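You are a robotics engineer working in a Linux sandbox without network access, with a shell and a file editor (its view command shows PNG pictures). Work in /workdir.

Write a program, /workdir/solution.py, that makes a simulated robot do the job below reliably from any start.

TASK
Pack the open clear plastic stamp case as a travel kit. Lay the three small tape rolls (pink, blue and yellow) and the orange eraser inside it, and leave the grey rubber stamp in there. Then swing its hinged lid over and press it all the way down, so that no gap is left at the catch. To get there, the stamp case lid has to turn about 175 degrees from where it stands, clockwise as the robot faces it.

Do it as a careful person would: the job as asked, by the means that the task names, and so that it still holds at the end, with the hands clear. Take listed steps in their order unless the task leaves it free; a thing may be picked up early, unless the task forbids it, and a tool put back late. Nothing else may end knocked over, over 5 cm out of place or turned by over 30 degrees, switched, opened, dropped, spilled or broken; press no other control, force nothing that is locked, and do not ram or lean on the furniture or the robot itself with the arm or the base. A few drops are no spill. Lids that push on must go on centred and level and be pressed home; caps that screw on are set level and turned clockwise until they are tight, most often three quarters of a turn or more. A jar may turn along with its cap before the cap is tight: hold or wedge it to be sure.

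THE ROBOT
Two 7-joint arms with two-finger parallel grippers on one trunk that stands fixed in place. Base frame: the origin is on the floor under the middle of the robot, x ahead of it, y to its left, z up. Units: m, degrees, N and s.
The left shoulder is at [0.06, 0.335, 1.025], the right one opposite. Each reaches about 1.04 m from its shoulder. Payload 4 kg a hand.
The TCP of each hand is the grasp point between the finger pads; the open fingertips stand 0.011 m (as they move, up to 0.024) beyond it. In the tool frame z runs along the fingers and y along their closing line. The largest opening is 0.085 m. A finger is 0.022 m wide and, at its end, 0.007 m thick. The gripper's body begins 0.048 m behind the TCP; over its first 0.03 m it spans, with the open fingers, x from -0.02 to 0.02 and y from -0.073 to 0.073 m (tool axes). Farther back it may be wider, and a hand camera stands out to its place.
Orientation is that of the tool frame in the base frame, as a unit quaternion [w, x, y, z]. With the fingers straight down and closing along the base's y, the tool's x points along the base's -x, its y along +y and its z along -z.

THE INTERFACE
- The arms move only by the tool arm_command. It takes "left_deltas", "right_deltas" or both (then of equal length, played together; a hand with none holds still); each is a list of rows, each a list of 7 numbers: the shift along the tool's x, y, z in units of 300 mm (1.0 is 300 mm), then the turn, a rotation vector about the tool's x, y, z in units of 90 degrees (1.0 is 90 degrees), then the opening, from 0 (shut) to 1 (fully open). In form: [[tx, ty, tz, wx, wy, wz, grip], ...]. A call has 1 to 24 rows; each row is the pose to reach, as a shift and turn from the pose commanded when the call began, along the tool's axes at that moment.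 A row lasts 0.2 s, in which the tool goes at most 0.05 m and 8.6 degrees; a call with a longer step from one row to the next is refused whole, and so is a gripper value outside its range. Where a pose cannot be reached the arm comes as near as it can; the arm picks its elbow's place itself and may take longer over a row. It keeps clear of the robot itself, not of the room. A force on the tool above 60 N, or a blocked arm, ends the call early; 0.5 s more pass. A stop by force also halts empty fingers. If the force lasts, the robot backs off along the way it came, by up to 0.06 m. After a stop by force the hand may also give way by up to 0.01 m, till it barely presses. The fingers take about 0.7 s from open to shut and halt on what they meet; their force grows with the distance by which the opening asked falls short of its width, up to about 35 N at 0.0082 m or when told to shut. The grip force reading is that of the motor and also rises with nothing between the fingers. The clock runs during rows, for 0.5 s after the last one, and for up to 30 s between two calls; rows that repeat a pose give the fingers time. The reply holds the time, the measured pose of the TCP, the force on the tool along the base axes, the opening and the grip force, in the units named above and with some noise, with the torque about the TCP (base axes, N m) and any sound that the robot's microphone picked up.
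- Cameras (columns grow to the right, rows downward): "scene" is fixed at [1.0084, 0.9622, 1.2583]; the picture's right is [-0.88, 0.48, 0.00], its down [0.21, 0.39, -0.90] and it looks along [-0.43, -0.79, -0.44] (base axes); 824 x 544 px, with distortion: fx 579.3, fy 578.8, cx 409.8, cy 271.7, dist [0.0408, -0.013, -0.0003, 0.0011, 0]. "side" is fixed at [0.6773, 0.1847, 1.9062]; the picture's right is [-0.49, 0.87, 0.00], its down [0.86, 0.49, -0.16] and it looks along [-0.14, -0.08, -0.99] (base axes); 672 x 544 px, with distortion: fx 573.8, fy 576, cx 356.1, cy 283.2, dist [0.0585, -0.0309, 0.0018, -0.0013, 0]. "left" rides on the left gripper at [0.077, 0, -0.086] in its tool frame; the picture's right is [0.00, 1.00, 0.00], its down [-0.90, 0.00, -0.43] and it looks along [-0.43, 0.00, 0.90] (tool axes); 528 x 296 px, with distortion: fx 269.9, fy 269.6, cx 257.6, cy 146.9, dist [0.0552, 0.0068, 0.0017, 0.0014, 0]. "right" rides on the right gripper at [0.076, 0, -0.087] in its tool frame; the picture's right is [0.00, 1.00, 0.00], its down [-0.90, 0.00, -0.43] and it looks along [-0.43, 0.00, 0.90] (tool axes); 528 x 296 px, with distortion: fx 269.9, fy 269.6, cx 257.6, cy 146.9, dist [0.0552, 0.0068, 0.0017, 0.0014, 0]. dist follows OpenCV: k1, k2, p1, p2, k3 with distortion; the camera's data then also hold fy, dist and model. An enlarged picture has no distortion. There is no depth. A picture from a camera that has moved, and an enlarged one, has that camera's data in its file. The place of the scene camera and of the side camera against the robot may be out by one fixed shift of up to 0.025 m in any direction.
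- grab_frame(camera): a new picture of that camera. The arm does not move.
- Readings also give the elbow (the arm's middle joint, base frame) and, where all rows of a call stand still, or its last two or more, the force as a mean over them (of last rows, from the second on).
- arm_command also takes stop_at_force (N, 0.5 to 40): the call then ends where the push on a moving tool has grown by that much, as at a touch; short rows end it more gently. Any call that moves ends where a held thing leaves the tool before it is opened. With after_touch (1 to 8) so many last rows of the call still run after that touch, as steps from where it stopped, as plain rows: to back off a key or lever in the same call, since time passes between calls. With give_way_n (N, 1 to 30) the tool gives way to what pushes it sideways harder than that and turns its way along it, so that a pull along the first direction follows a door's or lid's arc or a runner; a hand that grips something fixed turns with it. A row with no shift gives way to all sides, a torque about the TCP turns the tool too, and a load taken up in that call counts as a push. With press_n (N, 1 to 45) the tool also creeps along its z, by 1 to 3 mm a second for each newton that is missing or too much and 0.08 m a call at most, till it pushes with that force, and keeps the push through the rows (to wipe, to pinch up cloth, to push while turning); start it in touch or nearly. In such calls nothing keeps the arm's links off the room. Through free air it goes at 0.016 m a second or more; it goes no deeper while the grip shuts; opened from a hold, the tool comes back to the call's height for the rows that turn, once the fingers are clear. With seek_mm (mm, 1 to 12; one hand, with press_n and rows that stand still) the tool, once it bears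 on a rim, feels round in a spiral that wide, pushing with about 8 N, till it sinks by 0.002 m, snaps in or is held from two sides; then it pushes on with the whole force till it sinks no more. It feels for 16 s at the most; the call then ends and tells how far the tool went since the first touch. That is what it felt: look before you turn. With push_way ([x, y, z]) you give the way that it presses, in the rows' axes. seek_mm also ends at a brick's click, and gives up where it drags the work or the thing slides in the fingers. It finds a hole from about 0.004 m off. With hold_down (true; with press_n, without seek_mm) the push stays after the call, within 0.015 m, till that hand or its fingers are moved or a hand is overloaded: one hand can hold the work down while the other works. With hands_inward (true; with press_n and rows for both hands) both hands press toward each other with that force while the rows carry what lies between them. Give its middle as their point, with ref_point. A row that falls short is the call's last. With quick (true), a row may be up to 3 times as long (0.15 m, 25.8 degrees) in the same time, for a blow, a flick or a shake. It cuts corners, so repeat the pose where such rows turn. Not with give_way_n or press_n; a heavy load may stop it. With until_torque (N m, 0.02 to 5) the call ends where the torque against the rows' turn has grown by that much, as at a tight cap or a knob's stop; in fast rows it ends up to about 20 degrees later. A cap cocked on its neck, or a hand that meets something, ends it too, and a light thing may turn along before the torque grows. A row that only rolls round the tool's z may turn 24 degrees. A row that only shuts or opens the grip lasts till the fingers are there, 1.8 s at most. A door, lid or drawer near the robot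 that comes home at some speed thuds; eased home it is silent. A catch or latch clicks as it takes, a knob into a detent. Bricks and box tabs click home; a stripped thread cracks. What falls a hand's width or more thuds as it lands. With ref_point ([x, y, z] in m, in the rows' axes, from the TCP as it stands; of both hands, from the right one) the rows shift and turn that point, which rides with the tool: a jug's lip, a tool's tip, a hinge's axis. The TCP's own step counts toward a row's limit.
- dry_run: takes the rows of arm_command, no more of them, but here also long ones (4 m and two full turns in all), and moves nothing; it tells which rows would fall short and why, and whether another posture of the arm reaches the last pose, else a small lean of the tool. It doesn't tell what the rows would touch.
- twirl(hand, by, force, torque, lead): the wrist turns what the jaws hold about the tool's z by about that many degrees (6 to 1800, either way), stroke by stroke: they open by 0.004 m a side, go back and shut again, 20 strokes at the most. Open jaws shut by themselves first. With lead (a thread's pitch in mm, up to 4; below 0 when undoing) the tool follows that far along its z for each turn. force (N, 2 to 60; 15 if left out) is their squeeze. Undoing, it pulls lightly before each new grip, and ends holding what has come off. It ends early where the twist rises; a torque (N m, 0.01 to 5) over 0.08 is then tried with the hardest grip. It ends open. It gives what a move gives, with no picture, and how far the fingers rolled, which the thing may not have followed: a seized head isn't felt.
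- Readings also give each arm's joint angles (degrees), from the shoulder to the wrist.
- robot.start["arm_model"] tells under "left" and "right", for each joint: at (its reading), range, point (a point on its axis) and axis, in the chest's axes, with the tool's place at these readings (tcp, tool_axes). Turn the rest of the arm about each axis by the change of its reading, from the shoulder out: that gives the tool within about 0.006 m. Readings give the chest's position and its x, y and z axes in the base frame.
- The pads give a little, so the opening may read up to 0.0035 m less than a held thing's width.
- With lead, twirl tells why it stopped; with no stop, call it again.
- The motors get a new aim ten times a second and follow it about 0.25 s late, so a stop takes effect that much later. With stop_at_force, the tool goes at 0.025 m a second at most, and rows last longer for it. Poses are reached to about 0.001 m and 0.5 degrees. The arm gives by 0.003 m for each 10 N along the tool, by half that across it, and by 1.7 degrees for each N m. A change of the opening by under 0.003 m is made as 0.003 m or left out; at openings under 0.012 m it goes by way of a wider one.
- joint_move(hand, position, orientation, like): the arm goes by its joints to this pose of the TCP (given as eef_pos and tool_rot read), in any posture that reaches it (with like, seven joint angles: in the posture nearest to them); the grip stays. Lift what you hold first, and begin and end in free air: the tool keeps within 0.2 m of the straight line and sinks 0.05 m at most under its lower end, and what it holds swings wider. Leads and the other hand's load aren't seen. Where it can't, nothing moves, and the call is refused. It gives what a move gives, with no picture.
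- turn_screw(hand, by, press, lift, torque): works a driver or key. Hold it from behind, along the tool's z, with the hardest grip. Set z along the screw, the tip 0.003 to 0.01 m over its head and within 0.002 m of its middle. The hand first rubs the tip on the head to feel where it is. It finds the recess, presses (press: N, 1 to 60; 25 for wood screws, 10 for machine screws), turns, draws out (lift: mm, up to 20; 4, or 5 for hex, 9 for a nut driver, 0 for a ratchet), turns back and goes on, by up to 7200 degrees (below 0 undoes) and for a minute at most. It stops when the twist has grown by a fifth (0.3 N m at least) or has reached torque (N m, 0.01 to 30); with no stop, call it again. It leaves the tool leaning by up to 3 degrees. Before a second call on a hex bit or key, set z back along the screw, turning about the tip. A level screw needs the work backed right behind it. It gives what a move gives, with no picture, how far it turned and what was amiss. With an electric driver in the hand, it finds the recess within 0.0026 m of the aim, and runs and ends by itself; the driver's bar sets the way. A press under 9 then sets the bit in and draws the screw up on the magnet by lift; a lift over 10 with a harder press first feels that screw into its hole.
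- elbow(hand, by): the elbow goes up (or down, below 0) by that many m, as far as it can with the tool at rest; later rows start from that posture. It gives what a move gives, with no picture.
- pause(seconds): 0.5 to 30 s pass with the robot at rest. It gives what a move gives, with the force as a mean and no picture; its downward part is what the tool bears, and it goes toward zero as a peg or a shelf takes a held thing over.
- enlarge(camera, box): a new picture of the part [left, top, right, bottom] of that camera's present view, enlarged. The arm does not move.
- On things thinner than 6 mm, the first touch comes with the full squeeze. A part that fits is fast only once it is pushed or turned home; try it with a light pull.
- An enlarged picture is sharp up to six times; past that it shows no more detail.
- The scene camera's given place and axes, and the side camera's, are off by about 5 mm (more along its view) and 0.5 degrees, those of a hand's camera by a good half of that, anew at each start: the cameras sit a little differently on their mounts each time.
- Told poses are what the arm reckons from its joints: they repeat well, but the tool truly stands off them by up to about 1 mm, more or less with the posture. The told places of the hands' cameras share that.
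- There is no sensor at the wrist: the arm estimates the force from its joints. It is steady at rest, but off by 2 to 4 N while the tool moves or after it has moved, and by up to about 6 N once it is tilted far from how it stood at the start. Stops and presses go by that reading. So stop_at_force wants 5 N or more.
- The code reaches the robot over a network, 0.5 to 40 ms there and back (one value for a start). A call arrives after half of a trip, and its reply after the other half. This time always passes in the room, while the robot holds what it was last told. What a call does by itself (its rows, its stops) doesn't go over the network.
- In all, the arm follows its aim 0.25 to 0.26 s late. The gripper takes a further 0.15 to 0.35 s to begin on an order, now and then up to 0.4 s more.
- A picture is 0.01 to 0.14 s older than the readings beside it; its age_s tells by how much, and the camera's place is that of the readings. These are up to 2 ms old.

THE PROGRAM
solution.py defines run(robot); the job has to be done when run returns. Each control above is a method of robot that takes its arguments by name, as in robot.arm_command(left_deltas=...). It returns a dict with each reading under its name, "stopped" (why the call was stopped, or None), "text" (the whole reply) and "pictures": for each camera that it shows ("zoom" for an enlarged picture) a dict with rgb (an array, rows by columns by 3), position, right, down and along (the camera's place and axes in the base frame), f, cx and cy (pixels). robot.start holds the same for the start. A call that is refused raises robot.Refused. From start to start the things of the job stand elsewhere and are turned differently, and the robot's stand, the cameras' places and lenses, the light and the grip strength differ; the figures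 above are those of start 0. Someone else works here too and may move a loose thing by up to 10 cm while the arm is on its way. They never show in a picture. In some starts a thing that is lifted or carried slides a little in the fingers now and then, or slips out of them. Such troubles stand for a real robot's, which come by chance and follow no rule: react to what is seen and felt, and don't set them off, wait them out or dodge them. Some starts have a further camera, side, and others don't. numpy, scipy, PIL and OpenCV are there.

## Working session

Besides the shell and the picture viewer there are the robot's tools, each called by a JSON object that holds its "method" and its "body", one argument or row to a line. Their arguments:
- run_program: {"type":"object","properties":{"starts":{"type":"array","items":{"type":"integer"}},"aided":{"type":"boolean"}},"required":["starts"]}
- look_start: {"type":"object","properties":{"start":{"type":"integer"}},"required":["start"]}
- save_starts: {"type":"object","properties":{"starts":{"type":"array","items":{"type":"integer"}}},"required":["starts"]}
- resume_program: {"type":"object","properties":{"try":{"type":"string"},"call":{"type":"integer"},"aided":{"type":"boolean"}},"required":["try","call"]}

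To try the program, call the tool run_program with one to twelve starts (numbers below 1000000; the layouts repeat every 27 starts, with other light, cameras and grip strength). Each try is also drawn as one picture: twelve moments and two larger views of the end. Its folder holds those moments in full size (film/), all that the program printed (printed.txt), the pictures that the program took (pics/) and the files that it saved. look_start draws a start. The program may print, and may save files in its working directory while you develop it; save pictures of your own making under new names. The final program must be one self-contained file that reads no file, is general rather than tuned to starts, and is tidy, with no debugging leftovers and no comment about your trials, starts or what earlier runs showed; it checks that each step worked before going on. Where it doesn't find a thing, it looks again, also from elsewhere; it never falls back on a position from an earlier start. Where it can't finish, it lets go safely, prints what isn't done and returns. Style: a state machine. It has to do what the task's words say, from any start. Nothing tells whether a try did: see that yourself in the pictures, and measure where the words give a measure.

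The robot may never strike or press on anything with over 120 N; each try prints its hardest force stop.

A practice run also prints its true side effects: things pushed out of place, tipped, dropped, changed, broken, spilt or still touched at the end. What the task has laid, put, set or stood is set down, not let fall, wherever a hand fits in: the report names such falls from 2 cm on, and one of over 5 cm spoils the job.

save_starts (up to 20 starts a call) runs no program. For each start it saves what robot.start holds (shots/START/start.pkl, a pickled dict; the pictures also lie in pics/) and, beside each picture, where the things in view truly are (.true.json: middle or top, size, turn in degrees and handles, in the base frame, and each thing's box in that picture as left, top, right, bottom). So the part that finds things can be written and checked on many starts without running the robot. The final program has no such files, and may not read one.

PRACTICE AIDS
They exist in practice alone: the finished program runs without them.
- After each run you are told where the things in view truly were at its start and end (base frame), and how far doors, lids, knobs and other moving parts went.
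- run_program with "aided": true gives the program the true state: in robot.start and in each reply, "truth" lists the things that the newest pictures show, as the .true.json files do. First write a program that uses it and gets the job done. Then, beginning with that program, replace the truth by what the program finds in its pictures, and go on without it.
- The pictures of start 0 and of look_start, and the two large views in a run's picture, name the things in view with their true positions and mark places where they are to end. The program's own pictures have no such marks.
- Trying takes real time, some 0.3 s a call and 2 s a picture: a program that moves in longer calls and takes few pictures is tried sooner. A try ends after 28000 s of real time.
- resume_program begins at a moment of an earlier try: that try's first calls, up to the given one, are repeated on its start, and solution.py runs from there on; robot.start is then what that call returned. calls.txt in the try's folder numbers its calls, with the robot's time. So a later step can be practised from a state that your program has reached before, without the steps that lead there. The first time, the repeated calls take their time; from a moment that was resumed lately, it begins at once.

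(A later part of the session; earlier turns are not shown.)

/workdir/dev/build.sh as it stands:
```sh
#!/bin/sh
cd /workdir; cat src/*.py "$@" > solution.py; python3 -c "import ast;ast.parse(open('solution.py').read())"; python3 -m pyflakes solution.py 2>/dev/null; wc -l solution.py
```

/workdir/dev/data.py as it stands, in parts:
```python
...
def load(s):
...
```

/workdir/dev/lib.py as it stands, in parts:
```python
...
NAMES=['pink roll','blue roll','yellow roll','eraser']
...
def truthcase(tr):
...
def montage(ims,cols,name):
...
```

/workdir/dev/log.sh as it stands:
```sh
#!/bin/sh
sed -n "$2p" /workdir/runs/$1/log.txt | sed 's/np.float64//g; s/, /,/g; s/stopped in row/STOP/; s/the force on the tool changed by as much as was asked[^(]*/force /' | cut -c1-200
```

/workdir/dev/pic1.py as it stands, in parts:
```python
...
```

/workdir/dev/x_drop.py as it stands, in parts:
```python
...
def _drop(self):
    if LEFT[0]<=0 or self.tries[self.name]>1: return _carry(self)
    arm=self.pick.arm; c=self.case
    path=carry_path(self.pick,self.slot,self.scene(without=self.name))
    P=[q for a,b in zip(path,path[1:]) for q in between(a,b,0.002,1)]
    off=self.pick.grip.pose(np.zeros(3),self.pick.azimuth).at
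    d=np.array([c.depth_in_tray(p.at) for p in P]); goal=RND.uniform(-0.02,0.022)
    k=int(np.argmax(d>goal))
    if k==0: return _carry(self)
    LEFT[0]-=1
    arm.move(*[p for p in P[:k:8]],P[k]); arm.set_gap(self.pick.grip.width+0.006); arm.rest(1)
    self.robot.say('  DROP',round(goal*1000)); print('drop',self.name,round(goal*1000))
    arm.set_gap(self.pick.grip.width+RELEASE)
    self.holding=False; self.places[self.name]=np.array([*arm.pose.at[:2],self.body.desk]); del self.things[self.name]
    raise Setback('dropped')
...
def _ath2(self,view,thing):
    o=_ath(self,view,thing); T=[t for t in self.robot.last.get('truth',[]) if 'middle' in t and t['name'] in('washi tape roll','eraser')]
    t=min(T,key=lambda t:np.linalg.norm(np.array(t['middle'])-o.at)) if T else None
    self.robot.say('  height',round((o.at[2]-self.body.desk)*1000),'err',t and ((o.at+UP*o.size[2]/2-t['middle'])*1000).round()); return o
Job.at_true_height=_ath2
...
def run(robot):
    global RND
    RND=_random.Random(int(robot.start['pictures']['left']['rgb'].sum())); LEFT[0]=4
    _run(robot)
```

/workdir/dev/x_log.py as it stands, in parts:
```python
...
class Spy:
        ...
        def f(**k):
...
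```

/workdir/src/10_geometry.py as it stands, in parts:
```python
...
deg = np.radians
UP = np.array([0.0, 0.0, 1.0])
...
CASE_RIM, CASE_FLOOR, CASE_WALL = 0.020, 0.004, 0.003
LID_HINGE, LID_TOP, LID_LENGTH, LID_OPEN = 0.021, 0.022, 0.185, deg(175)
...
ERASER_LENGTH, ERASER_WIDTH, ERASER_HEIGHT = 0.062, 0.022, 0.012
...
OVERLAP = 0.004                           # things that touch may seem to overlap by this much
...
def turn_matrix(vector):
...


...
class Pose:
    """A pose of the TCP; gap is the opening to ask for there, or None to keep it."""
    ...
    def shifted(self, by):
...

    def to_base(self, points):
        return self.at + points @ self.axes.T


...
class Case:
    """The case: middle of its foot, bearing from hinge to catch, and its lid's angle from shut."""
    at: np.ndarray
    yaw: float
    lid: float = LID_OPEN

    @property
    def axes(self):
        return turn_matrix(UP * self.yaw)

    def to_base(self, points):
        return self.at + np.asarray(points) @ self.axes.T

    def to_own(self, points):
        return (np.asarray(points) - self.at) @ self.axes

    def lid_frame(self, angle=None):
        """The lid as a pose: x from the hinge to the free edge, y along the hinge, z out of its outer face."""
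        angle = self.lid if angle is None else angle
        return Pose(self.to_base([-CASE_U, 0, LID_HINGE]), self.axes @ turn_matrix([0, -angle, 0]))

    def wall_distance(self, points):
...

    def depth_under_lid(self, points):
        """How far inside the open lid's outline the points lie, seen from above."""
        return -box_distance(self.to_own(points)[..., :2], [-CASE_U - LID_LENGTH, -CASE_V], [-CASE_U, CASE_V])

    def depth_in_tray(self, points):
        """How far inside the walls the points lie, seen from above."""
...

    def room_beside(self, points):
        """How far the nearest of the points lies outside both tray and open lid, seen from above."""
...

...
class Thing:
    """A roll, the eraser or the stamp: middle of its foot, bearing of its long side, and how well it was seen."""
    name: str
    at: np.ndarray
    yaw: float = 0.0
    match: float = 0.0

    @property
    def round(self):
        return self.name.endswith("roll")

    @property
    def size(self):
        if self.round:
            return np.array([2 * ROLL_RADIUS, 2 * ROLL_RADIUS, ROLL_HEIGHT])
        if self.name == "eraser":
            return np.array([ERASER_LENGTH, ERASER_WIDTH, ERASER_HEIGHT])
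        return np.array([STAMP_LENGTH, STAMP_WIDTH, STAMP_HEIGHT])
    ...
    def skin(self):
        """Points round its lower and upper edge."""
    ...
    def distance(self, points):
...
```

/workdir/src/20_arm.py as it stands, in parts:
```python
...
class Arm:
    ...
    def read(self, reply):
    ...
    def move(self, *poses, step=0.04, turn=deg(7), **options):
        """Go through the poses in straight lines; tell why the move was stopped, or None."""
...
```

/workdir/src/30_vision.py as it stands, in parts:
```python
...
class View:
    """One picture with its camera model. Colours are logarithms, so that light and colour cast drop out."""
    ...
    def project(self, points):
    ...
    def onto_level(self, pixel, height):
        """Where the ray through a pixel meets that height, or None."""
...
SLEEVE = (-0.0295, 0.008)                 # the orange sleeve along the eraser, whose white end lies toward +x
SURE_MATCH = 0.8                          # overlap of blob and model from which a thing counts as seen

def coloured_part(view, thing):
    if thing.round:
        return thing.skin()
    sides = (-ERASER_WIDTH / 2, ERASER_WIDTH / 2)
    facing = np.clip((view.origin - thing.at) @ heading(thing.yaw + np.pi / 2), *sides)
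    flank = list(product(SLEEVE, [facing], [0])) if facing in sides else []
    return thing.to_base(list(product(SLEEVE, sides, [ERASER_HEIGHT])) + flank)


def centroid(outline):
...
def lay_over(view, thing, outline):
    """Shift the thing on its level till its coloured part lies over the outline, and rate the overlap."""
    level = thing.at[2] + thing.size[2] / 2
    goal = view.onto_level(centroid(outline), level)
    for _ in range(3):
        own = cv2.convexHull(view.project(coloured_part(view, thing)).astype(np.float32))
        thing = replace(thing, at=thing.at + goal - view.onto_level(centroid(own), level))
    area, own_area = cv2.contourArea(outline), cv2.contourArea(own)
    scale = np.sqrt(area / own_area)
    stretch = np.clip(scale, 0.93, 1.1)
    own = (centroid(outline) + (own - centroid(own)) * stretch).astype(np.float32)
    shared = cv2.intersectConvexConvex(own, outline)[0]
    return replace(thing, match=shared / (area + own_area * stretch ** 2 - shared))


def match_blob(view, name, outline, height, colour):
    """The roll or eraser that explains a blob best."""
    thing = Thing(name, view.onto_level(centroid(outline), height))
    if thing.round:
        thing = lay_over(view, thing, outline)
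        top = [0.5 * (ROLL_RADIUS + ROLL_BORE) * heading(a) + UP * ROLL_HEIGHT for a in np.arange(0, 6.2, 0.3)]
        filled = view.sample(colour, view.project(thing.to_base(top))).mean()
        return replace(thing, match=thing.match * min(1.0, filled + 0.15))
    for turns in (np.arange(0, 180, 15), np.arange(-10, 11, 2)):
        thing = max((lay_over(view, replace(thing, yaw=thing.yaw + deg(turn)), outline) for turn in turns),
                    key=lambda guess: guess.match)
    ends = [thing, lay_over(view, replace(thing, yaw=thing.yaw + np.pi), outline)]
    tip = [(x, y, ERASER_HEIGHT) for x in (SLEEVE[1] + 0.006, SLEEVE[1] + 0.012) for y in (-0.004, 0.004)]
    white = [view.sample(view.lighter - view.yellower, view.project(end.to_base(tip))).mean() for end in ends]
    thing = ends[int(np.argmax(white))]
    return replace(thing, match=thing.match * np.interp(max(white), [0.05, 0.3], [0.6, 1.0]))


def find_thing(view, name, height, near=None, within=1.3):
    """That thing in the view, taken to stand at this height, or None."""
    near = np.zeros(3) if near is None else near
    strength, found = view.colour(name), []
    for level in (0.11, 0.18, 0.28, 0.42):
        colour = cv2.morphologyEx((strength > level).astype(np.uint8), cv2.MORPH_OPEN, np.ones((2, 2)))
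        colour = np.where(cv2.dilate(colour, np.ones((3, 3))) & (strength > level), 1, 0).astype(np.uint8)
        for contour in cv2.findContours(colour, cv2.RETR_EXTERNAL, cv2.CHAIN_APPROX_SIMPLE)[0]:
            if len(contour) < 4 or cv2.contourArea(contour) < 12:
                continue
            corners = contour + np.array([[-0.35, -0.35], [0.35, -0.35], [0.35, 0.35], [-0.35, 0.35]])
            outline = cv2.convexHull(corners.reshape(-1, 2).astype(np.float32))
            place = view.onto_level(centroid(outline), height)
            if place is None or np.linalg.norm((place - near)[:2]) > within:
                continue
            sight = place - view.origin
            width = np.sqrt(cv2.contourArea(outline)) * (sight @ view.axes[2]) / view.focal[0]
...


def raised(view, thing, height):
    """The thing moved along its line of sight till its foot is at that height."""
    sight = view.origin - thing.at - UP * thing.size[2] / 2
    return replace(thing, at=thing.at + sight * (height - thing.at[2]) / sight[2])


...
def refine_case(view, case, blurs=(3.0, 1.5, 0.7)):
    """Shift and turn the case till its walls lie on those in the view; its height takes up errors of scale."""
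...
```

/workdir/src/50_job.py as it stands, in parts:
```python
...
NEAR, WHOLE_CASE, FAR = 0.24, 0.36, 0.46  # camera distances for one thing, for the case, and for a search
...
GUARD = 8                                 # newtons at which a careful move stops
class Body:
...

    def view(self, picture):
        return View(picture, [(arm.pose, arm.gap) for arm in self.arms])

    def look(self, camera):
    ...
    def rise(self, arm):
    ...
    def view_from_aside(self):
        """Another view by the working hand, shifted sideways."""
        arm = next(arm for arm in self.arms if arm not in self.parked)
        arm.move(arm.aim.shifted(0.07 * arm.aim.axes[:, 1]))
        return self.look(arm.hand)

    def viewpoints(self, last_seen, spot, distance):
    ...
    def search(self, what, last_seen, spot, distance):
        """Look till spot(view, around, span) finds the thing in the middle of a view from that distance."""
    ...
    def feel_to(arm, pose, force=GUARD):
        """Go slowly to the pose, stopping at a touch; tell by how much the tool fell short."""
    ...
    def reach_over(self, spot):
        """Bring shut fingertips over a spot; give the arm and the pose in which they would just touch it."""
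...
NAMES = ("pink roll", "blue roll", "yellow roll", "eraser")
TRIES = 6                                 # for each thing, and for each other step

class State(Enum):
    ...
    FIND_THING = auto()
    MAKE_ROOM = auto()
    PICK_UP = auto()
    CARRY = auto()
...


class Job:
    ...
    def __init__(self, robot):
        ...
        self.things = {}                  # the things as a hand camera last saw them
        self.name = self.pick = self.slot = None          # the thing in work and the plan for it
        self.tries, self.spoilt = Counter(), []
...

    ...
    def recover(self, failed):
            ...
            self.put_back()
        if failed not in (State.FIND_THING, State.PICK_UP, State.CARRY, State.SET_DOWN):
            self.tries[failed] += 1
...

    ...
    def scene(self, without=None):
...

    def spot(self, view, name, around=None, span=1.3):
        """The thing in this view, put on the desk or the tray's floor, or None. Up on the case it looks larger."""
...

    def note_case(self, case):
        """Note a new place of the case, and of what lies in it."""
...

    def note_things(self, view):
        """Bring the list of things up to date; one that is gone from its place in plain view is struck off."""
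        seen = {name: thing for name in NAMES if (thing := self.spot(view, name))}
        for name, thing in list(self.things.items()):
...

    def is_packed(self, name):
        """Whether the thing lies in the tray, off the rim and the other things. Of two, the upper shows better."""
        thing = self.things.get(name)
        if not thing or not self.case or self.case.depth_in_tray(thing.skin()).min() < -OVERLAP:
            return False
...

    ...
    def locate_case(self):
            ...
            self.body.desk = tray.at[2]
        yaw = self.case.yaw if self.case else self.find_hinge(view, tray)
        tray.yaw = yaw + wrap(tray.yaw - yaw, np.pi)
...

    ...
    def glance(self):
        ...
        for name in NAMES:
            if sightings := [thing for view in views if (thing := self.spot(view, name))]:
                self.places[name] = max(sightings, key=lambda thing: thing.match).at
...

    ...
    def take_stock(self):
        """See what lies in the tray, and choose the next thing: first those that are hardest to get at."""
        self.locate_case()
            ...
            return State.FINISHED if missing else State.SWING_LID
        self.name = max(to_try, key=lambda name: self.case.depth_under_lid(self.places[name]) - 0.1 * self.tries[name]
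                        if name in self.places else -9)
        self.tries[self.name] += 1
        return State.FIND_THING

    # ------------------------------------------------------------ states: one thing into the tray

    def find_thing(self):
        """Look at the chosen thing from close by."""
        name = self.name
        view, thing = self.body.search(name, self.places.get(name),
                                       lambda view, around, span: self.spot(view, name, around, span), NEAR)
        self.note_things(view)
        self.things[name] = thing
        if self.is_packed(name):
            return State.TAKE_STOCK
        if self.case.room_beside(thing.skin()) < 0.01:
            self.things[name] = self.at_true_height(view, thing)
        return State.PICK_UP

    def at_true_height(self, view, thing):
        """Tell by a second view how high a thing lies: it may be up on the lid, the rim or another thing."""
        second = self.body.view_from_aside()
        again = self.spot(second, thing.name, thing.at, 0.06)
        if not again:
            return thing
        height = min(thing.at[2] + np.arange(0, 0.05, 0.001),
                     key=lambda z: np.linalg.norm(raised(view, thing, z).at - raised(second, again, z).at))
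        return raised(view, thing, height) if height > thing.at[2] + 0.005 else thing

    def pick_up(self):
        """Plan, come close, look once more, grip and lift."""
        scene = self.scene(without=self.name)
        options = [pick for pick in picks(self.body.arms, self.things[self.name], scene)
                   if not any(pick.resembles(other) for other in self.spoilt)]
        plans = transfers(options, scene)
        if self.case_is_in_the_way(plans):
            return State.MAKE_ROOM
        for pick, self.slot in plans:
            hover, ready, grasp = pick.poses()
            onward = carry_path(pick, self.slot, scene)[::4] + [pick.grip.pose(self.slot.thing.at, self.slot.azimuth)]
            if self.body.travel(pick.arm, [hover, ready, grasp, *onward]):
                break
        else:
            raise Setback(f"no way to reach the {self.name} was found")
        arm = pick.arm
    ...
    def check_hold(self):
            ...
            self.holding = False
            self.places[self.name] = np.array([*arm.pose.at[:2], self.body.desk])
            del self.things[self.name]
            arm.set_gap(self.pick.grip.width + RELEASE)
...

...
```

View /workdir/pics/m.png

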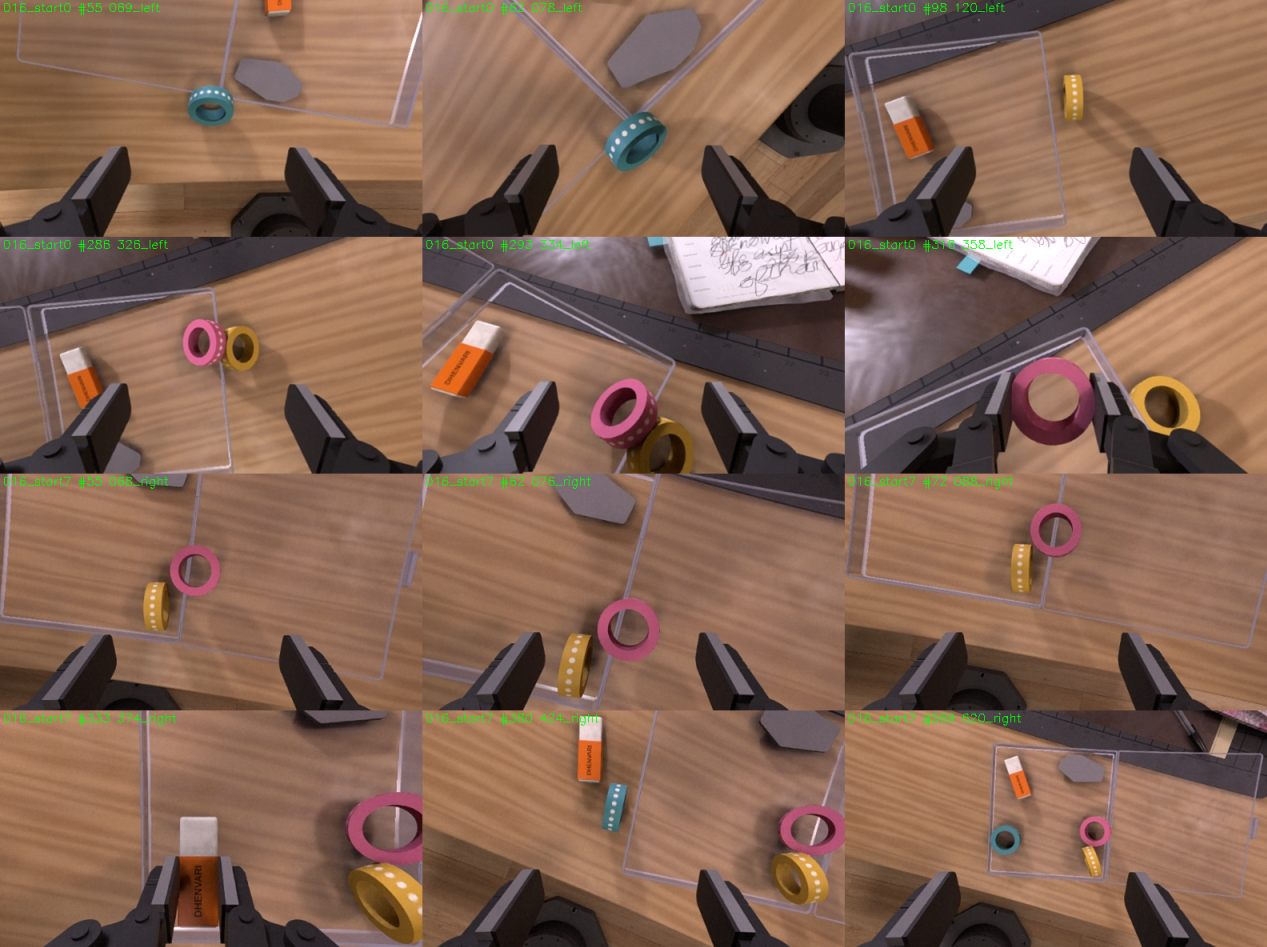

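```bash
cd /workdir && cat dev/lib.py; ls runs/016_start7/pics | sed -n 1,40p | tr '\n' ' '; dev/log.sh 016_start7 '1,200' | grep -E "#5[3-9] |#6[0-6] "; cat runs/016_start7/pics/068_right.json | head -c 600
```

```text
import sys,time,glob,os,pickle; sys.path.insert(0,'/workdir/dev')
from data import *
exec(''.join(open(f).read() for f in sorted(glob.glob('/workdir/src/*.py'))))
def startview(d,cam):
    hands=[(Pose(np.array(d[h+'_eef_pos']),Rotation.from_quat(np.roll(d[h+'_tool_rot'],-1)).as_matrix()),0.085) for h in('left','right')]
    return View(d['pictures'][cam],hands)
def recview(v): return View(v['pic'],[(Pose(a,R),min(g,0.085)) for a,R,g in v['poses']])
NAMES=['pink roll','blue roll','yellow roll','eraser']
def runviews(s): return pickle.load(open(f'/workdir/runs/006_start{s}/views.pkl','rb'))
def truthcase(tr):
    l=[t for t in tr if t['name']=='stamp case lid']
    if not l: return None
    l=l[0]; a=np.array(l['axis']); yaw=np.arctan2(a[0],-a[1]); c=np.array(l['pivot'])+CASE_U*heading(yaw); c[2]=0.76
    return Case(c,yaw)
def startcase(T):
    l=T['lid']; c=np.array(l['pivot'])+CASE_U*heading(T['yaw']); c[2]=0.76
    return Case(c,T['yaw'])
def drawcase(img,view,case,col,k=1):
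    for z in (0,CASE_RIM):
        P=case.to_base([(a*CASE_U,b*CASE_V,z) for a,b in((1,1),(1,-1),(-1,-1),(-1,1))])
        cv2.polylines(img,[((view.project(P)+0.5)*k-0.5).round().astype(np.int32)],True,col,1)
    P=case.lid_frame().to_base(np.array([(0,CASE_V,0),(LID_LENGTH,CASE_V,0),(LID_LENGTH,-CASE_V,0),(0,-CASE_V,0)]))
    cv2.polylines(img,[((view.project(P)+0.5)*k-0.5).round().astype(np.int32)],False,col,1)
def montage(ims,cols,name):
    h=max(i.shape[0] for i in ims); w=max(i.shape[1] for i in ims); rows=(len(ims)+cols-1)//cols
    M=np.zeros((rows*h,cols*w,3),np.uint8)
    for k,i in enumerate(ims): M[k//cols*h:k//cols*h+i.shape[0],k%cols*w:k%cols*w+i.shape[1]]=i
    cv2.imwrite(f'/workdir/pics/{name}.png',M[...,::-1])
RUNS=[6,8,17,25,26,3,20,24]
000_left.json 000_left.png 000_right.json 000_right.png 000_scene.json 000_scene.png 000_side.json 000_side.png 005_right.json 005_right.png 017_right.json 017_right.png 020_right.json 020_right.png 027_right.json 027_right.png 042_right.json 042_right.png 044_right.json 044_right.png 051_right.json 051_right.png 066_right.json 066_right.png 068_right.json 068_right.png 071_right.json 071_right.png 076_right.json 076_right.png 086_right.json 086_right.png 088_right.json 088_right.png 091_right.json 091_right.png 093_side.json 093_side.png 094_scene.json 094_scene.png    #53 picture right
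   #54 joint r t93 p[0.6971,-0.2317,0.8923] g0.085 F[0.0,0.1,-0.6]  (175.0,[0.766,-0.21,0.781],[1.0,0.02])
   #55 picture right
   #56 arm_c r t94 p[0.7071,-0.3003,0.8917] g0.085 F[-0.6,0.1,-1.7]  (175.0,[0.766,-0.21,0.781],[1.0,0.02])
   #57 picture right
   #58 joint r t96 p[0.735,-0.2163,0.9428] g0.085 F[-2.0,-0.4,-0.4]  (175.0,[0.766,-0.21,0.781],[1.0,0.02])
   #60 arm_c r t97 p[0.7349,-0.2164,0.9427] g0.0799 F[-2.0,-0.2,-0.6]  (175.0,[0.766,-0.21,0.781],[1.0,0.02])
   #61 arm_c r t98 p[0.7355,-0.2161,0.853] g0.0799 F[-0.8,2.6,-0.9]  (175.0,[0.766,-0.21,0.781],[1.0,0.02])
   #62 picture right
   #63 arm_c r t99 p[0.7341,-0.2161,0.8526] g0.0799 F[-0.7,2.4,-0.8]  (175.0,[0.766,-0.21,0.781],[1.0,0.02])
   #64 arm_c r t101 p[0.7341,-0.2164,0.8225] g0.0799 F[-2.6,0.7,0.1]  (175.0,[0.766,-0.21,0.781],[1.0,0.02])
   #65 arm_c r t102 p[0.734,-0.2165,0.8224] g0.0346 F[-2.4,1.2,-0.4]  (175.0,[0.766,-0.21,0.781],[1.0,0.02])
   #66 arm_c r t103 p[0.7339,-0.2165,0.8222] g0.0799 F[-2.3,1.3,-0.7]  (175.0,[0.766,-0.21,0.781],[1.0,0.02])
{"position": [0.7366, -0.2254, 1.0012], "right": [0.1551, -0.9879, 0.001], "down": [-0.9855, -0.1547, 0.0692], "along": [-0.0682, -0.0118, -0.9976], "f": 269.9, "cx": 257.6, "cy": 146.9, "fy": 269.6, "dist": [0.0552, 0.0068, 0.0017, 0.0014, 0], "model": "radial", "age_s": 0.022}
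```

```bash
cd /workdir && cat >> dev/lib.py <<'E'
import re,json
from PIL import Image
def runview(d,n):
    L=[l for l in open(f'/workdir/runs/{d}/log.txt') if ' picture ' in l]; calls=[int(re.search(r'#(\d+)',l).group(1)) for l in L]
    F=[f for f in sorted(glob.glob(f'/workdir/runs/{d}/pics/*.png')) if not f.split('/')[-1].startswith('000')]
    k=calls.index(n); p=json.load(open(F[k][:-3]+'json')); p['rgb']=np.array(Image.open(F[k]).convert('RGB'))
    m=pickle.load(open(f'/workdir/runs/{d}/meta.pkl','rb'))[k]
    v=View(p,[(Pose(a,R),min(g,0.085)) for a,R,g in m['hands']]); v.rgb=p['rgb']; v.meta=m; v.age=p['age_s']; return v
E
cat > /tmp/t.py <<'E'
import sys; sys.path.insert(0,'/workdir/dev')
from lib import *
for n in (53,55,57,62,111,113):
    v=runview('016_start7',n); print(n,v.origin,v.age,[ (t['name'][:5],t.get('middle')) for t in v.meta['truth'] or [] if 'roll' in t['name']])
    for h in (0.7594,0.7814):
        t=find_thing(v,'pink roll',h); print('   ',h,t and (raised(v,t,0.7814).at.round(4),round(t.match,2)))
E
python3 /tmp/t.py; python3 dev/pic1.py 016_start7:55,57,113
```

```text
53 [ 0.7624 -0.114   1.121 ] 0.04 [('washi', None), ('washi', None), ('washi', None)]
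    0.7594 (array([ 0.738 , -0.2189,  0.7814]), np.float64(0.93))
    0.7814 (array([ 0.7379, -0.2189,  0.7814]), np.float64(0.98))
55 [ 0.7366 -0.2254  1.0012] 0.022 [('washi', None), ('washi', None), ('washi', None)]
    0.7594 (array([ 0.7402, -0.214 ,  0.7814]), np.float64(0.82))
    0.7814 (array([ 0.7402, -0.2141,  0.7814]), np.float64(0.99))
57 [ 0.7467 -0.2936  1.001 ] 0.038 [('washi', None), ('washi', None), ('washi', None)]
    0.7594 (array([ 0.74  , -0.2093,  0.7814]), np.float64(0.85))
    0.7814 (array([ 0.74  , -0.2098,  0.7814]), np.float64(0.97))
62 [ 0.7689 -0.2064  0.964 ] 0.046 [('washi', None), ('washi', None), ('washi', None)]
    0.7594 None
    0.7814 (array([ 0.7362, -0.2159,  0.7814]), np.float64(0.98))
111 [ 0.7367 -0.2182  1.0012] 0.033 [('washi', None), ('washi', None), ('washi', None)]
    0.7594 (array([ 0.7401, -0.2071,  0.7814]), np.float64(0.82))
    0.7814 (array([ 0.7401, -0.2072,  0.7814]), np.float64(0.99))
113 [ 0.7476 -0.2863  0.9996] 0.032 [('washi', None), ('washi', None), ('washi', None)]
    0.7594 (array([ 0.7401, -0.2029,  0.7814]), np.float64(0.85))
    0.7814 (array([ 0.7402, -0.2033,  0.7814]), np.float64(0.97))
```

View /workdir/pics/m.png

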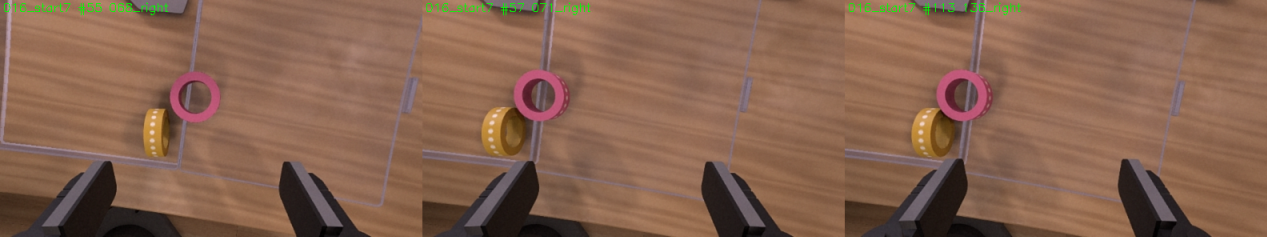

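```bash
cd /workdir && cat > /tmp/t.py <<'E'
import sys; sys.path.insert(0,'/workdir/dev')
from lib import *
ims=[]
for n in (55,57,53):
    v=runview('016_start7',n); print([t for t in v.meta['truth'] if 'roll' in t['name']][:3])
    t=find_thing(v,'pink roll',0.7814); c=v.project(t.at+UP*0.007).round().astype(int); k=5
    im=cv2.resize(v.rgb,None,fx=k,fy=k,interpolation=cv2.INTER_CUBIC)
    for P in (t.skin()[::2],t.skin()[1::2]): cv2.polylines(im,[((v.project(P)+0.5)*k).astype(np.int32)],True,(0,255,0))
    ims.append(im[(c[1]-40)*k:(c[1]+40)*k,(c[0]-40)*k:(c[0]+40)*k])
montage(ims,3,'m')
E
python3 /tmp/t.py | cut -c1-900
```

```text
[{'name': 'washi tape roll', 'centre': [0.741, -0.219, 0.79], 'size': [0.045, 0.043, 0.015], 'yaw': 32.0, 'tilt': 5, 'foot_top_z': [0.78, 0.8]}, {'name': 'washi tape roll', 'centre': [0.71, 0.221, 0.767], 'size': [0.045, 0.043, 0.015], 'yaw': 27.0, 'tilt': 0, 'foot_top_z': [0.76, 0.775]}, {'name': 'washi tape roll', 'centre': [0.702, -0.188, 0.785], 'size': [0.045, 0.043, 0.015], 'yaw': -171.0, 'tilt': 90, 'foot_top_z': [0.755, 0.816]}]
[{'name': 'washi tape roll', 'centre': [0.741, -0.219, 0.79], 'size': [0.045, 0.043, 0.015], 'yaw': 32.0, 'tilt': 5, 'foot_top_z': [0.78, 0.8]}, {'name': 'washi tape roll', 'centre': [0.71, 0.221, 0.767], 'size': [0.045, 0.043, 0.015], 'yaw': 27.0, 'tilt': 0, 'foot_top_z': [0.76, 0.775]}, {'name': 'washi tape roll', 'centre': [0.702, -0.188, 0.785], 'size': [0.045, 0.043, 0.015], 'yaw': -171.0, 'tilt': 90, 'foot_top_z': [0.755, 0.816]}]
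[{'name': 'washi tape roll', 'centre': [0.741, -0.219, 0.79], 'size': [0.045, 0.043, 0.015], 'yaw': 32.0, 'tilt': 5, 'foot_top_z': [0.78, 0.8]}, {'name': 'washi tape roll', 'centre': [0.71, 0.221, 0.767], 'size': [0.045, 0.043, 0.015], 'yaw': 27.0, 'tilt': 0, 'foot_top_z': [0.76, 0.775]}, {'name': 'washi tape roll', 'centre': [0.702, -0.188, 0.785], 'size': [0.045, 0.043, 0.015], 'yaw': -171.0, 'tilt': 90, 'foot_top_z': [0.755, 0.816]}]
```

View /workdir/pics/m.png

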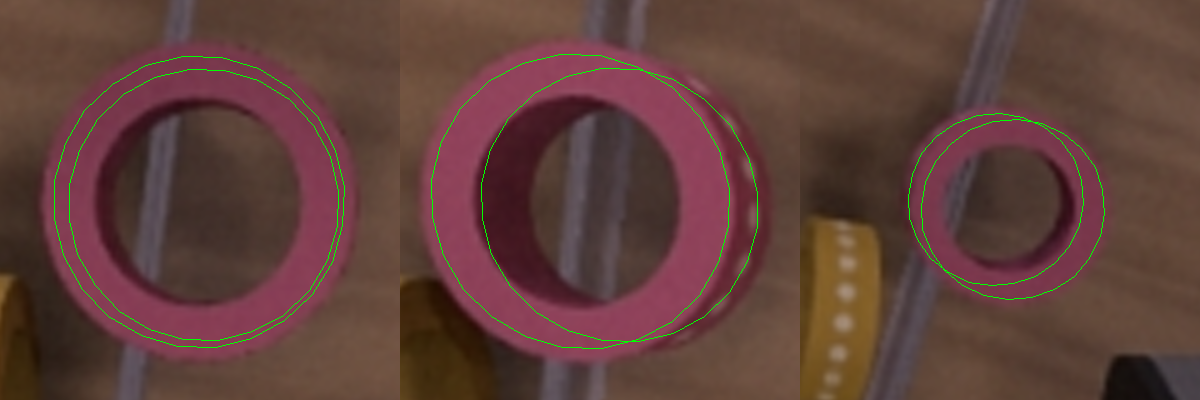

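```bash
cd /workdir && cat > /tmp/t.py <<'E'
import sys; sys.path.insert(0,'/workdir/dev')
from lib import *
from multiprocessing import Pool
def f(d):
    d=d.split('/')[-1]; M=pickle.load(open(f'/workdir/runs/{d}/meta.pkl','rb')); out=[]
    for m in [m for m in M if m['state']=='take_stock'][:4]:
        v=runview(d,m['n']); c=truthcase(m['truth'])
        if c is None: continue
        t=refine_case(v,c); out.append((m['cam'][0],round((t.at[2]-m['desk'])*1000)))
    return d,round(M[-1]['desk'],4),out
with Pool(8) as p:
    for r in p.map(f,sorted(glob.glob('/workdir/runs/01[0456]*'))): print(*r)
E
nproc; python3 /tmp/t.py | sed "s/[(),']//g"
```

```text
2
010_start108 0.7616 [l 7 l 6 l 7 l 7]
010_start109 0.76 [r -1 l 4 r -2 l 3]
010_start111 0.7597 [l -1 l -1 l -1 l -1]
010_start112 0.7612 [l 0 l 0 r 2 l 0]
010_start113 0.7591 [r 3 r 2 l 6 r 3]
010_start114 0.7599 [r 0 r 1 r 1 l -3]
010_start115 0.7595 [r 0 r 0 r 0 r -1]
010_start116 0.7595 [l 9 l 9 l 9 l 9]
010_start119 0.7614 [r -2 l -4 l -4 l -4]
010_start121 0.76 [l 6 l 7 l 6 l 7]
010_start132 0.7622 [l -2 l -2 l -2 l -2]
010_start133 0.7615 [l 4 l 5 l 4 l 5]
014_start144 0.7593 [l -1 l -1 l -1 l -1]
014_start145 0.76 [r 4 r 4 r 4 l 9]
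014_start147 0.7587 [l 4 l 4 l 4 l 4]
014_start149 0.7601 [l 4 l 4 l 4 l 4]
014_start150 0.7611 [r 2 r 3 r 2 r 1]
014_start151 0.7596 [r 2 r 2 r 2 r 3]
014_start153 0.7598 [r 7 l 5 r 7 r 7]
014_start154 0.7597 [l 1 l 2 l 2 l 2]
014_start155 0.7598 [r 0 r -1 r -1 r -1]
014_start156 0.7601 [l 1 l 1 l 1 l 1]
014_start157 0.7588 [r 6 r 6 r 6 r 6]
014_start158 0.7615 [l 12 l 11 l 11 r 6]
015_start1 0.7602 [r 0 l 7 l 7 r -1]
015_start2 0.7594 [l 10 l 9 l 9 l 9]
015_start3 0.7599 [l 4 l 4 l 4 l 4]
016_start0 0.7613 [l 6 l 6 l 7 l 6]
016_start2 0.7595 [l 9 l 10 l 10 l 10]
016_start3 0.7597 [l 4 l 4 l 4 l 4]
016_start4 0.7615 [l 3 l 3 r 3 r 3]
016_start5 0.7598 [r 8 r 8 r 8 l 1]
016_start7 0.7602 [r 14 r 14 r 14 r 14]
```

```bash
cd /workdir && cat > /tmp/t.py <<'E'
import sys; sys.path.insert(0,'/workdir/dev')
from lib import *
from multiprocessing import Pool
def f(d):
    d=d.split('/')[-1]; M=pickle.load(open(f'/workdir/runs/{d}/meta.pkl','rb')); out=[]; off={}
    for m in M:
        if m['cam'] not in('left','right'): continue
        if m['state']=='take_stock':
            v=runview(d,m['n']); c=truthcase(m['truth'])
            if c is not None: off[m['cam']]=refine_case(v,c).at[2]-m['desk']
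        if m['state'] in('take_stock','pick_up') and m['cam'] in off:
            v=runview(d,m['n']); o=v.origin.copy()
            T=[np.array(t['centre']) for t in m['truth'] if 'roll' in t['name'] and 'centre' in t]
            for nm in NAMES[:3]:
                t=find_thing(v,nm,m['desk'])
                if not t or not T: continue
                tr=min(T,key=lambda x:np.linalg.norm((x-t.at)[:2]))
                if np.linalg.norm((tr-t.at)[:2])>0.03: continue
                e=[]
                for k,b in((0,0),(1,0),(1,0.002),(1,0.004),(1,0.006)):
                    sh=k*(off[m['cam']]-b)*v.axes[2]; v.origin=o+sh
                    e.append(np.linalg.norm((raised(v,replace(t,at=t.at+sh),tr[2]-0.0075).at-tr)[:2]))
                v.origin=o
                out.append([m['state']=='pick_up' and nm==m['name'],m['state']=='take_stock',*e])
    return out
with Pool(2) as p: R=np.array(sum(p.map(f,sorted(glob.glob('/workdir/runs/01[04]*'))),[]),float)
for k in(0,1):
    r=R[R[:,k]>0][:,2:]*1000; print(len(r),r.mean(0).round(2),r.max(0).round(1))
E
python3 /tmp/t.py
```

```text
55 [2.65 2.62 2.62 2.65 2.72] [11.8 12.3 11.6 10.9 10.2]
314 [3.08 2.94 2.83 2.85 2.98] [ 8.5  9.1  7.6  8.8 10.1]
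```

```bash
cd /workdir && cp -r src dev/src_bak_016 && python3 - <<'E'
def edit(p,*pairs):
    s=open(p).read()
    for a,b in pairs:
        if isinstance(a,tuple):
            i=s.index(a[0]); j=s.index(a[1],i); s=s[:i]+b+s[j:]
        else:
            assert s.count(a)==1,(p,a,s.count(a)); s=s.replace(a,b)
    open(p,'w').write(s)
edit('src/10_geometry.py',
('''    """A roll, the eraser or the stamp: middle of its foot, bearing of its long side, and how well it was seen."""''',
 '''    """A roll, the eraser or the stamp: middle of its foot, bearing of its long side, and how well it was seen.

    After a fall it may be tipped about its long side.
    """'''),
('''    match: float = 0.0

    @property
    def round''','''    match: float = 0.0
    tipped: float = 0.0

    @property
    def round'''),
('''    def to_base(self, points):
        return self.at + np.asarray(points) @ turn_matrix(UP * self.yaw).T
''','''    @property
    def height(self):
        return self.size[1:] @ [np.sin(self.tipped), np.cos(self.tipped)]

    def to_base(self, points):
        axes = turn_matrix(UP * self.yaw) @ turn_matrix([self.tipped, 0, 0])
        return self.at + UP * self.height / 2 + (np.asarray(points) - UP * self.size[2] / 2) @ axes.T
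'''),
('''    def depth_under_lid(self''','''    def props_up(self, thing):
        """Whether a thing is off the desk and the tray's floor, and reaches over a wall."""
        depth = self.depth_in_tray(thing.skin())
        return thing.at[2] > self.at[2] + CASE_FLOOR + 0.0005 and depth.min() < 0 and depth.max() > -CASE_WALL

    def depth_under_lid(self'''))
edit('src/30_vision.py',
('''    facing = np.clip(''','''    if thing.tipped:
        return thing.to_base(list(product(SLEEVE, sides, (0, ERASER_HEIGHT))))
    facing = np.clip('''),
('level = thing.at[2] + thing.size[2] / 2','level = thing.at[2] + thing.height / 2'),
('thing.at - UP * thing.size[2] / 2','thing.at - UP * thing.height / 2'),
(('def find_thing(','def raised('),'''def blobs(view, name, height, near, within):
    """Outline, place and mask of each blob near a place that has that thing's colour and about its size."""
    strength = view.colour(name)
    for level in (0.11, 0.18, 0.28, 0.42):
        colour = cv2.morphologyEx((strength > level).astype(np.uint8), cv2.MORPH_OPEN, np.ones((2, 2)))
        colour = np.where(cv2.dilate(colour, np.ones((3, 3))) & (strength > level), 1, 0).astype(np.uint8)
        for contour in cv2.findContours(colour, cv2.RETR_EXTERNAL, cv2.CHAIN_APPROX_SIMPLE)[0]:
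            if len(contour) < 4 or cv2.contourArea(contour) < 12:
                continue
            corners = contour + np.array([[-0.35, -0.35], [0.35, -0.35], [0.35, 0.35], [-0.35, 0.35]])
            outline = cv2.convexHull(corners.reshape(-1, 2).astype(np.float32))
            place = view.onto_level(centroid(outline), height)
            if place is None or np.linalg.norm((place - near)[:2]) > within:
                continue
            sight = place - view.origin
            width = np.sqrt(cv2.contourArea(outline)) * (sight @ view.axes[2]) / view.focal[0]
            if 0.016 < width < 0.06 and sight[2] < -0.15 * np.linalg.norm(sight):
                yield outline, place, colour.astype(np.float32)


def likeliest(things):
    return max((thing for thing in things if thing and thing.match >= SURE_MATCH),
               key=lambda thing: thing.match, default=None)


def find_flat(view, name, height, near, within):
    """That thing lying flat at this height, or None."""
    return likeliest(match_blob(view, Thing(name, place), outline, colour)
                     for outline, place, colour in blobs(view, name, height, near, within))


def find_tipped(view, name, height, near, within):
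    """That thing standing on its edge or leaning steeply at this height, or None."""
    angles = deg([60, 75, 90] if name.endswith("roll") else [90])
    return likeliest(lay_over(view, Thing(name, place, yaw, tipped=angle), outline)
                     for outline, place, _ in blobs(view, name, height, near, within)
                     for yaw, angle in product(deg(np.arange(0, 360, 10)), angles))


'''),
('''def match_blob(view, name, outline, height, colour):
    """The roll or eraser that explains a blob best."""
    thing = Thing(name, view.onto_level(centroid(outline), height))
''','''def match_blob(view, thing, outline, colour):
    """The roll or eraser, lying flat, shifted and turned to explain a blob best."""
'''))
open('src/40_pickplan.py','a').write('''

def toppling_stroke(thing, scene):
    """Start and end of a level stroke of the fingertips that makes a tipped or propped thing fall flat."""
    case = scene.case
    side = 1 if case.depth_in_tray(thing.at) > -CASE_WALL - OVERLAP else -1

    def room(way):
        landing = replace(thing, at=thing.at + 0.035 * way, tipped=0.0).skin()
        return min([(side * case.depth_in_tray(landing)).min()]
                   + [other.distance(landing - UP / 2).min() + 0.015 for other in scene.others])

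    ways = thing.yaw + deg([90, 270]) if thing.tipped else case.yaw + deg(np.arange(0, 360, 45))
    way = max(map(heading, ways), key=room)
    behind = ((thing.skin() - thing.at) @ way).min() - 0.03
    stroke = thing.at + 0.8 * thing.height * UP + np.linspace(behind, behind + 0.065, 14)[:, None] * way
    tips = np.array(list(product((-0.02, 0, 0.02), (-0.02, 0, 0.02), [0])))
    while scene.distance(stroke[:, None] + tips).min() < 0.003:
        stroke += 0.001 * UP
    return stroke[0], stroke[-1]
''')
edit('src/50_job.py',
('''        arm = next(arm for arm in self.arms if arm not in self.parked)
        arm.move(arm.aim.shifted(0.07 * arm.aim.axes[:, 1]))
        return self.look(arm.hand)
''','''        arm = self.working_arm()
        arm.move(arm.aim.shifted(0.07 * arm.aim.axes[:, 1]))
        return self.look(arm.hand)
'''),
('''    def view(self, picture):''','''    def working_arm(self):
        return next(arm for arm in self.arms if arm not in self.parked)

    def view(self, picture):'''),
('TRIES = 6  ','TRIES = 8  '),
('''    MAKE_ROOM = auto()
''','''    LAY_FLAT = auto()
    MAKE_ROOM = auto()
'''),
('''        self.name = self.pick''','''        self.fallen = {}                  # where things fell that have not been seen lying flat since
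        self.depth_error = Counter()      # by how much each arm's camera sees things too high
        self.name = self.pick'''),
(('    def spot(self','    def note_case('),'''    def spot(self, view, name, around, span, find=find_flat):
        """The thing in this view, put on the desk or the tray's floor, or None. Up on the case it looks larger."""
        desk, case = self.body.desk, self.case
        found = find(view, name, desk, around, span)
        if not found and case:
            found = find(view, name, desk + LID_TOP, around, span)
            found = raised(view, found, desk) if found and case.room_beside(found.skin()) < 0 else None
        if found and case and case.depth_in_tray(found.at) > 0:
            return raised(view, found, desk + CASE_FLOOR)
        return found

    def spot_chosen(self, view, around, span):
        """The thing in work; near the place of a fall it may also be tipped."""
        fall = self.fallen.get(self.name)
        return likeliest([self.spot(view, self.name, around, span),
                          fall is not None and self.spot(view, self.name, fall, 0.15, find_tipped)])

'''),
('if (thing := self.spot(view, name))}','if (thing := self.spot(view, name, view.origin, 1.0))}'),
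('if (thing := self.spot(view, name))]','if (thing := self.spot(view, name, ahead, 1.0))]'),
('''        if not thing or not self.case or self.case''','''        if not thing or name in self.fallen or self.case'''),
('''        yaw = self.case.yaw if self.case''','''        self.depth_error[self.body.working_arm()] = tray.at[2] - self.body.desk
        yaw = self.case.yaw if self.case'''),
(('''        self.name = max(to_try''','''        self.tries[self.name] += 1'''),'''        self.name = max(to_try, key=self.urgency)
'''),
('''    # ------------------------------------------------------------ states: one thing''','''    def urgency(self, name):
        """A thing that fell comes first, then those nearest the lid; one that has given trouble can wait."""
        by_lid = self.case.depth_under_lid(self.places[name]) if name in self.places else -9
        return by_lid + 0.6 * (name in self.fallen) - 0.1 * self.tries[name]

    # ------------------------------------------------------------ states: one thing'''),
('"""See what lies in the tray, and choose the next thing: first those that are hardest to get at."""','"""See what lies in the tray, and choose the next thing."""'),
(('    def find_thing(self):','    def pick_up(self):'),'''    def find_thing(self):
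        """Look at the chosen thing from close by, and see how it lies."""
        name = self.name
        view, thing = self.body.search(name, self.places.get(name), self.spot_chosen, NEAR)
        self.note_things(view)
        if self.case.room_beside(thing.skin()) < 0.01:
            thing = self.at_true_height(view, thing)
        self.things[name], self.places[name] = thing, thing.at
        if thing.tipped or self.case.props_up(thing):
            return State.LAY_FLAT
        self.fallen.pop(name, None)
        return State.TAKE_STOCK if self.is_packed(name) else State.PICK_UP

    def at_true_height(self, view, thing):
        """Tell by a second view how high a thing lies: it may be up on the lid, the rim or another thing."""
        second = self.body.view_from_aside()
        again = self.spot_chosen(second, thing.at, 0.06)
        if not again:
            return thing
        again = replace(again, at=again.at + UP * (again.height - thing.height) / 2, tipped=thing.tipped)
        height = min(thing.at[2] + np.arange(-0.01, 0.06, 0.001),
                     key=lambda z: np.linalg.norm(raised(view, thing, z).at - raised(second, again, z).at))
        height -= self.depth_error[self.body.working_arm()]
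        return raised(view, thing, height) if height > thing.at[2] + 0.005 else thing

    def lay_flat(self):
        """Push the thing over, or off the wall, with shut fingertips; the next look tells how it fell."""
        thing = self.things.pop(self.name)
        self.fallen[self.name] = thing.at
        start, end = toppling_stroke(thing, self.scene())
        arm, pose = self.body.reach_over(start)
        arm.move(pose.shifted(0.03 * UP))
        if self.body.feel_to(arm, pose) < 0.004:
            arm.move(pose.shifted(end - start), stop_at_force=GUARD)
        self.body.rise(arm)
        return State.TAKE_STOCK

'''),
('''            self.places[self.name] = np.array([*arm.pose.at[:2], self.body.desk])
''','''            self.places[self.name] = self.fallen[self.name] = np.array([*arm.pose.at[:2], self.body.desk])
'''),
('(State.FIND_THING, State.PICK_UP,','(State.FIND_THING, State.LAY_FLAT, State.PICK_UP,'))
edit('dev/x_drop.py',('self.places[self.name]=np','self.places[self.name]=self.fallen[self.name]=np'),
("if 'middle' in t","if 'centre' in t"),("np.array(t['middle'])-o.at","np.array(t['centre'])-o.at"),("o.size[2]/2-t['middle'])*1000).round())","o.height/2-t['centre'])*1000).round(),'tip',round(np.degrees(o.tipped)),t and t['tilt'])"),
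("if t['name']","if t['name']") if 0 else ("LEFT[0]=4","LEFT[0]=4"))
E
grep -n "find_thing(" src/*.py; dev/build.sh dev/x_log.py dev/x_drop.py
cat > /tmp/t.py <<'E'
import sys; sys.path.insert(0,'/workdir/dev')
from lib import *
for d,ns in(('016_start0',(55,62,98,286)),('016_start7',(55,57,72,380,569)),('015_start3',(168,))):
  for n in ns:
    v=runview(d,n); out=[]
    for nm in NAMES:
        t0=time.time(); a=find_flat(v,nm,0.76,v.origin,0.3); b=find_tipped(v,nm,0.76,v.origin,0.3)
        if a or b: out.append((nm[0],a and round(float(a.match),2),b and (round(float(b.match),2),round(np.degrees(b.tipped)),round(np.degrees(b.yaw))),round(time.time()-t0,1)))
    print(d,n,out)
E
python3 /tmp/t.py
```

```text
src/50_job.py:331:    def find_thing(self):
1738 solution.py
016_start0 55 [('b', 0.91, (0.91, 60, 90), 0.2)]
016_start0 62 [('b', None, (0.93, 75, 70), 0.2)]
016_start0 98 [('y', None, (0.94, 90, 160), 0.3), ('e', 0.96, (0.85, 90, 0), 0.1)]
016_start0 286 [('p', 0.94, (0.88, 60, 340), 0.2), ('y', 0.82, (0.93, 75, 160), 0.2)]
016_start7 55 [('p', 0.83, (0.86, 60, 330), 0.2), ('y', None, (0.97, 90, 10), 0.2)]
016_start7 57 [('p', 0.85, (0.97, 60, 0), 0.2), ('y', 0.82, (0.97, 90, 10), 0.2)]
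016_start7 72 [('p', 0.84, (0.92, 60, 270), 0.2), ('y', None, (0.96, 75, 190), 0.2)]
016_start7 380 [('p', None, (0.97, 60, 160), 0.2), ('b', None, (0.94, 90, 10), 0.2), ('y', None, (0.85, 75, 250), 0.2), ('e', 0.94, None, 0.1)]
016_start7 569 [('p', 0.98, (0.93, 60, 180), 0.2), ('b', 0.98, (0.93, 60, 40), 0.2), ('y', None, (0.91, 90, 30), 0.2), ('e', 0.89, None, 0.1)]
015_start3 168 [('p', None, (0.85, 90, 140), 0.2), ('b', 0.97, (0.92, 60, 50), 0.2), ('y', 0.98, (0.92, 60, 240), 0.2), ('e', 0.86, (0.89, 90, 10), 0.1)]
```

```bash
cd /workdir && cat > dev/ed.py <<'E'
def edit(p,*pairs):
    s=open(p).read()
    for a,b in pairs:
        if isinstance(a,tuple):
            i=s.index(a[0]); j=s.index(a[1],i); s=s[:i]+b+s[j:]
        else:
            assert s.count(a)==1,(p,a,s.count(a)); s=s.replace(a,b)
    open(p,'w').write(s)
E
python3 - <<'E'
import sys; sys.path.insert(0,'dev')
from ed import edit
edit('src/50_job.py',
('''        if not found and case:
            found = find(view, name, desk + LID_TOP, around, span)
            found = raised(view, found, desk) if found and case.room_beside(found.skin()) < 0 else None
''','''        if case and not (found and found.match > GOOD_MATCH):
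            higher = find(view, name, desk + LID_TOP, around, span)
            if higher and case.room_beside(higher.skin()) < 0:
                found = likeliest([found, raised(view, higher, desk)])
'''),
('''        fall = self.fallen.get(self.name)
        return likeliest([self.spot(view, self.name, around, span),
                          fall is not None and self.spot(view, self.name, fall, 0.15, find_tipped)])
''','''        flat = self.spot(view, self.name, around, span)
        if self.name not in self.fallen or flat and flat.match > GOOD_MATCH:
            return flat
        return likeliest([flat, self.spot(view, self.name, self.fallen[self.name], 0.15, find_tipped)])
'''))
edit('src/30_vision.py',
('SURE_MATCH = 0.8                          # overlap of blob and model from which a thing counts as seen',
 'SURE_MATCH, GOOD_MATCH = 0.8, 0.92        # overlap of blob and model for a thing to count as seen, and as seen well'))
E
dev/build.sh dev/x_log.py dev/x_drop.py
```

```text
1740 solution.py
```

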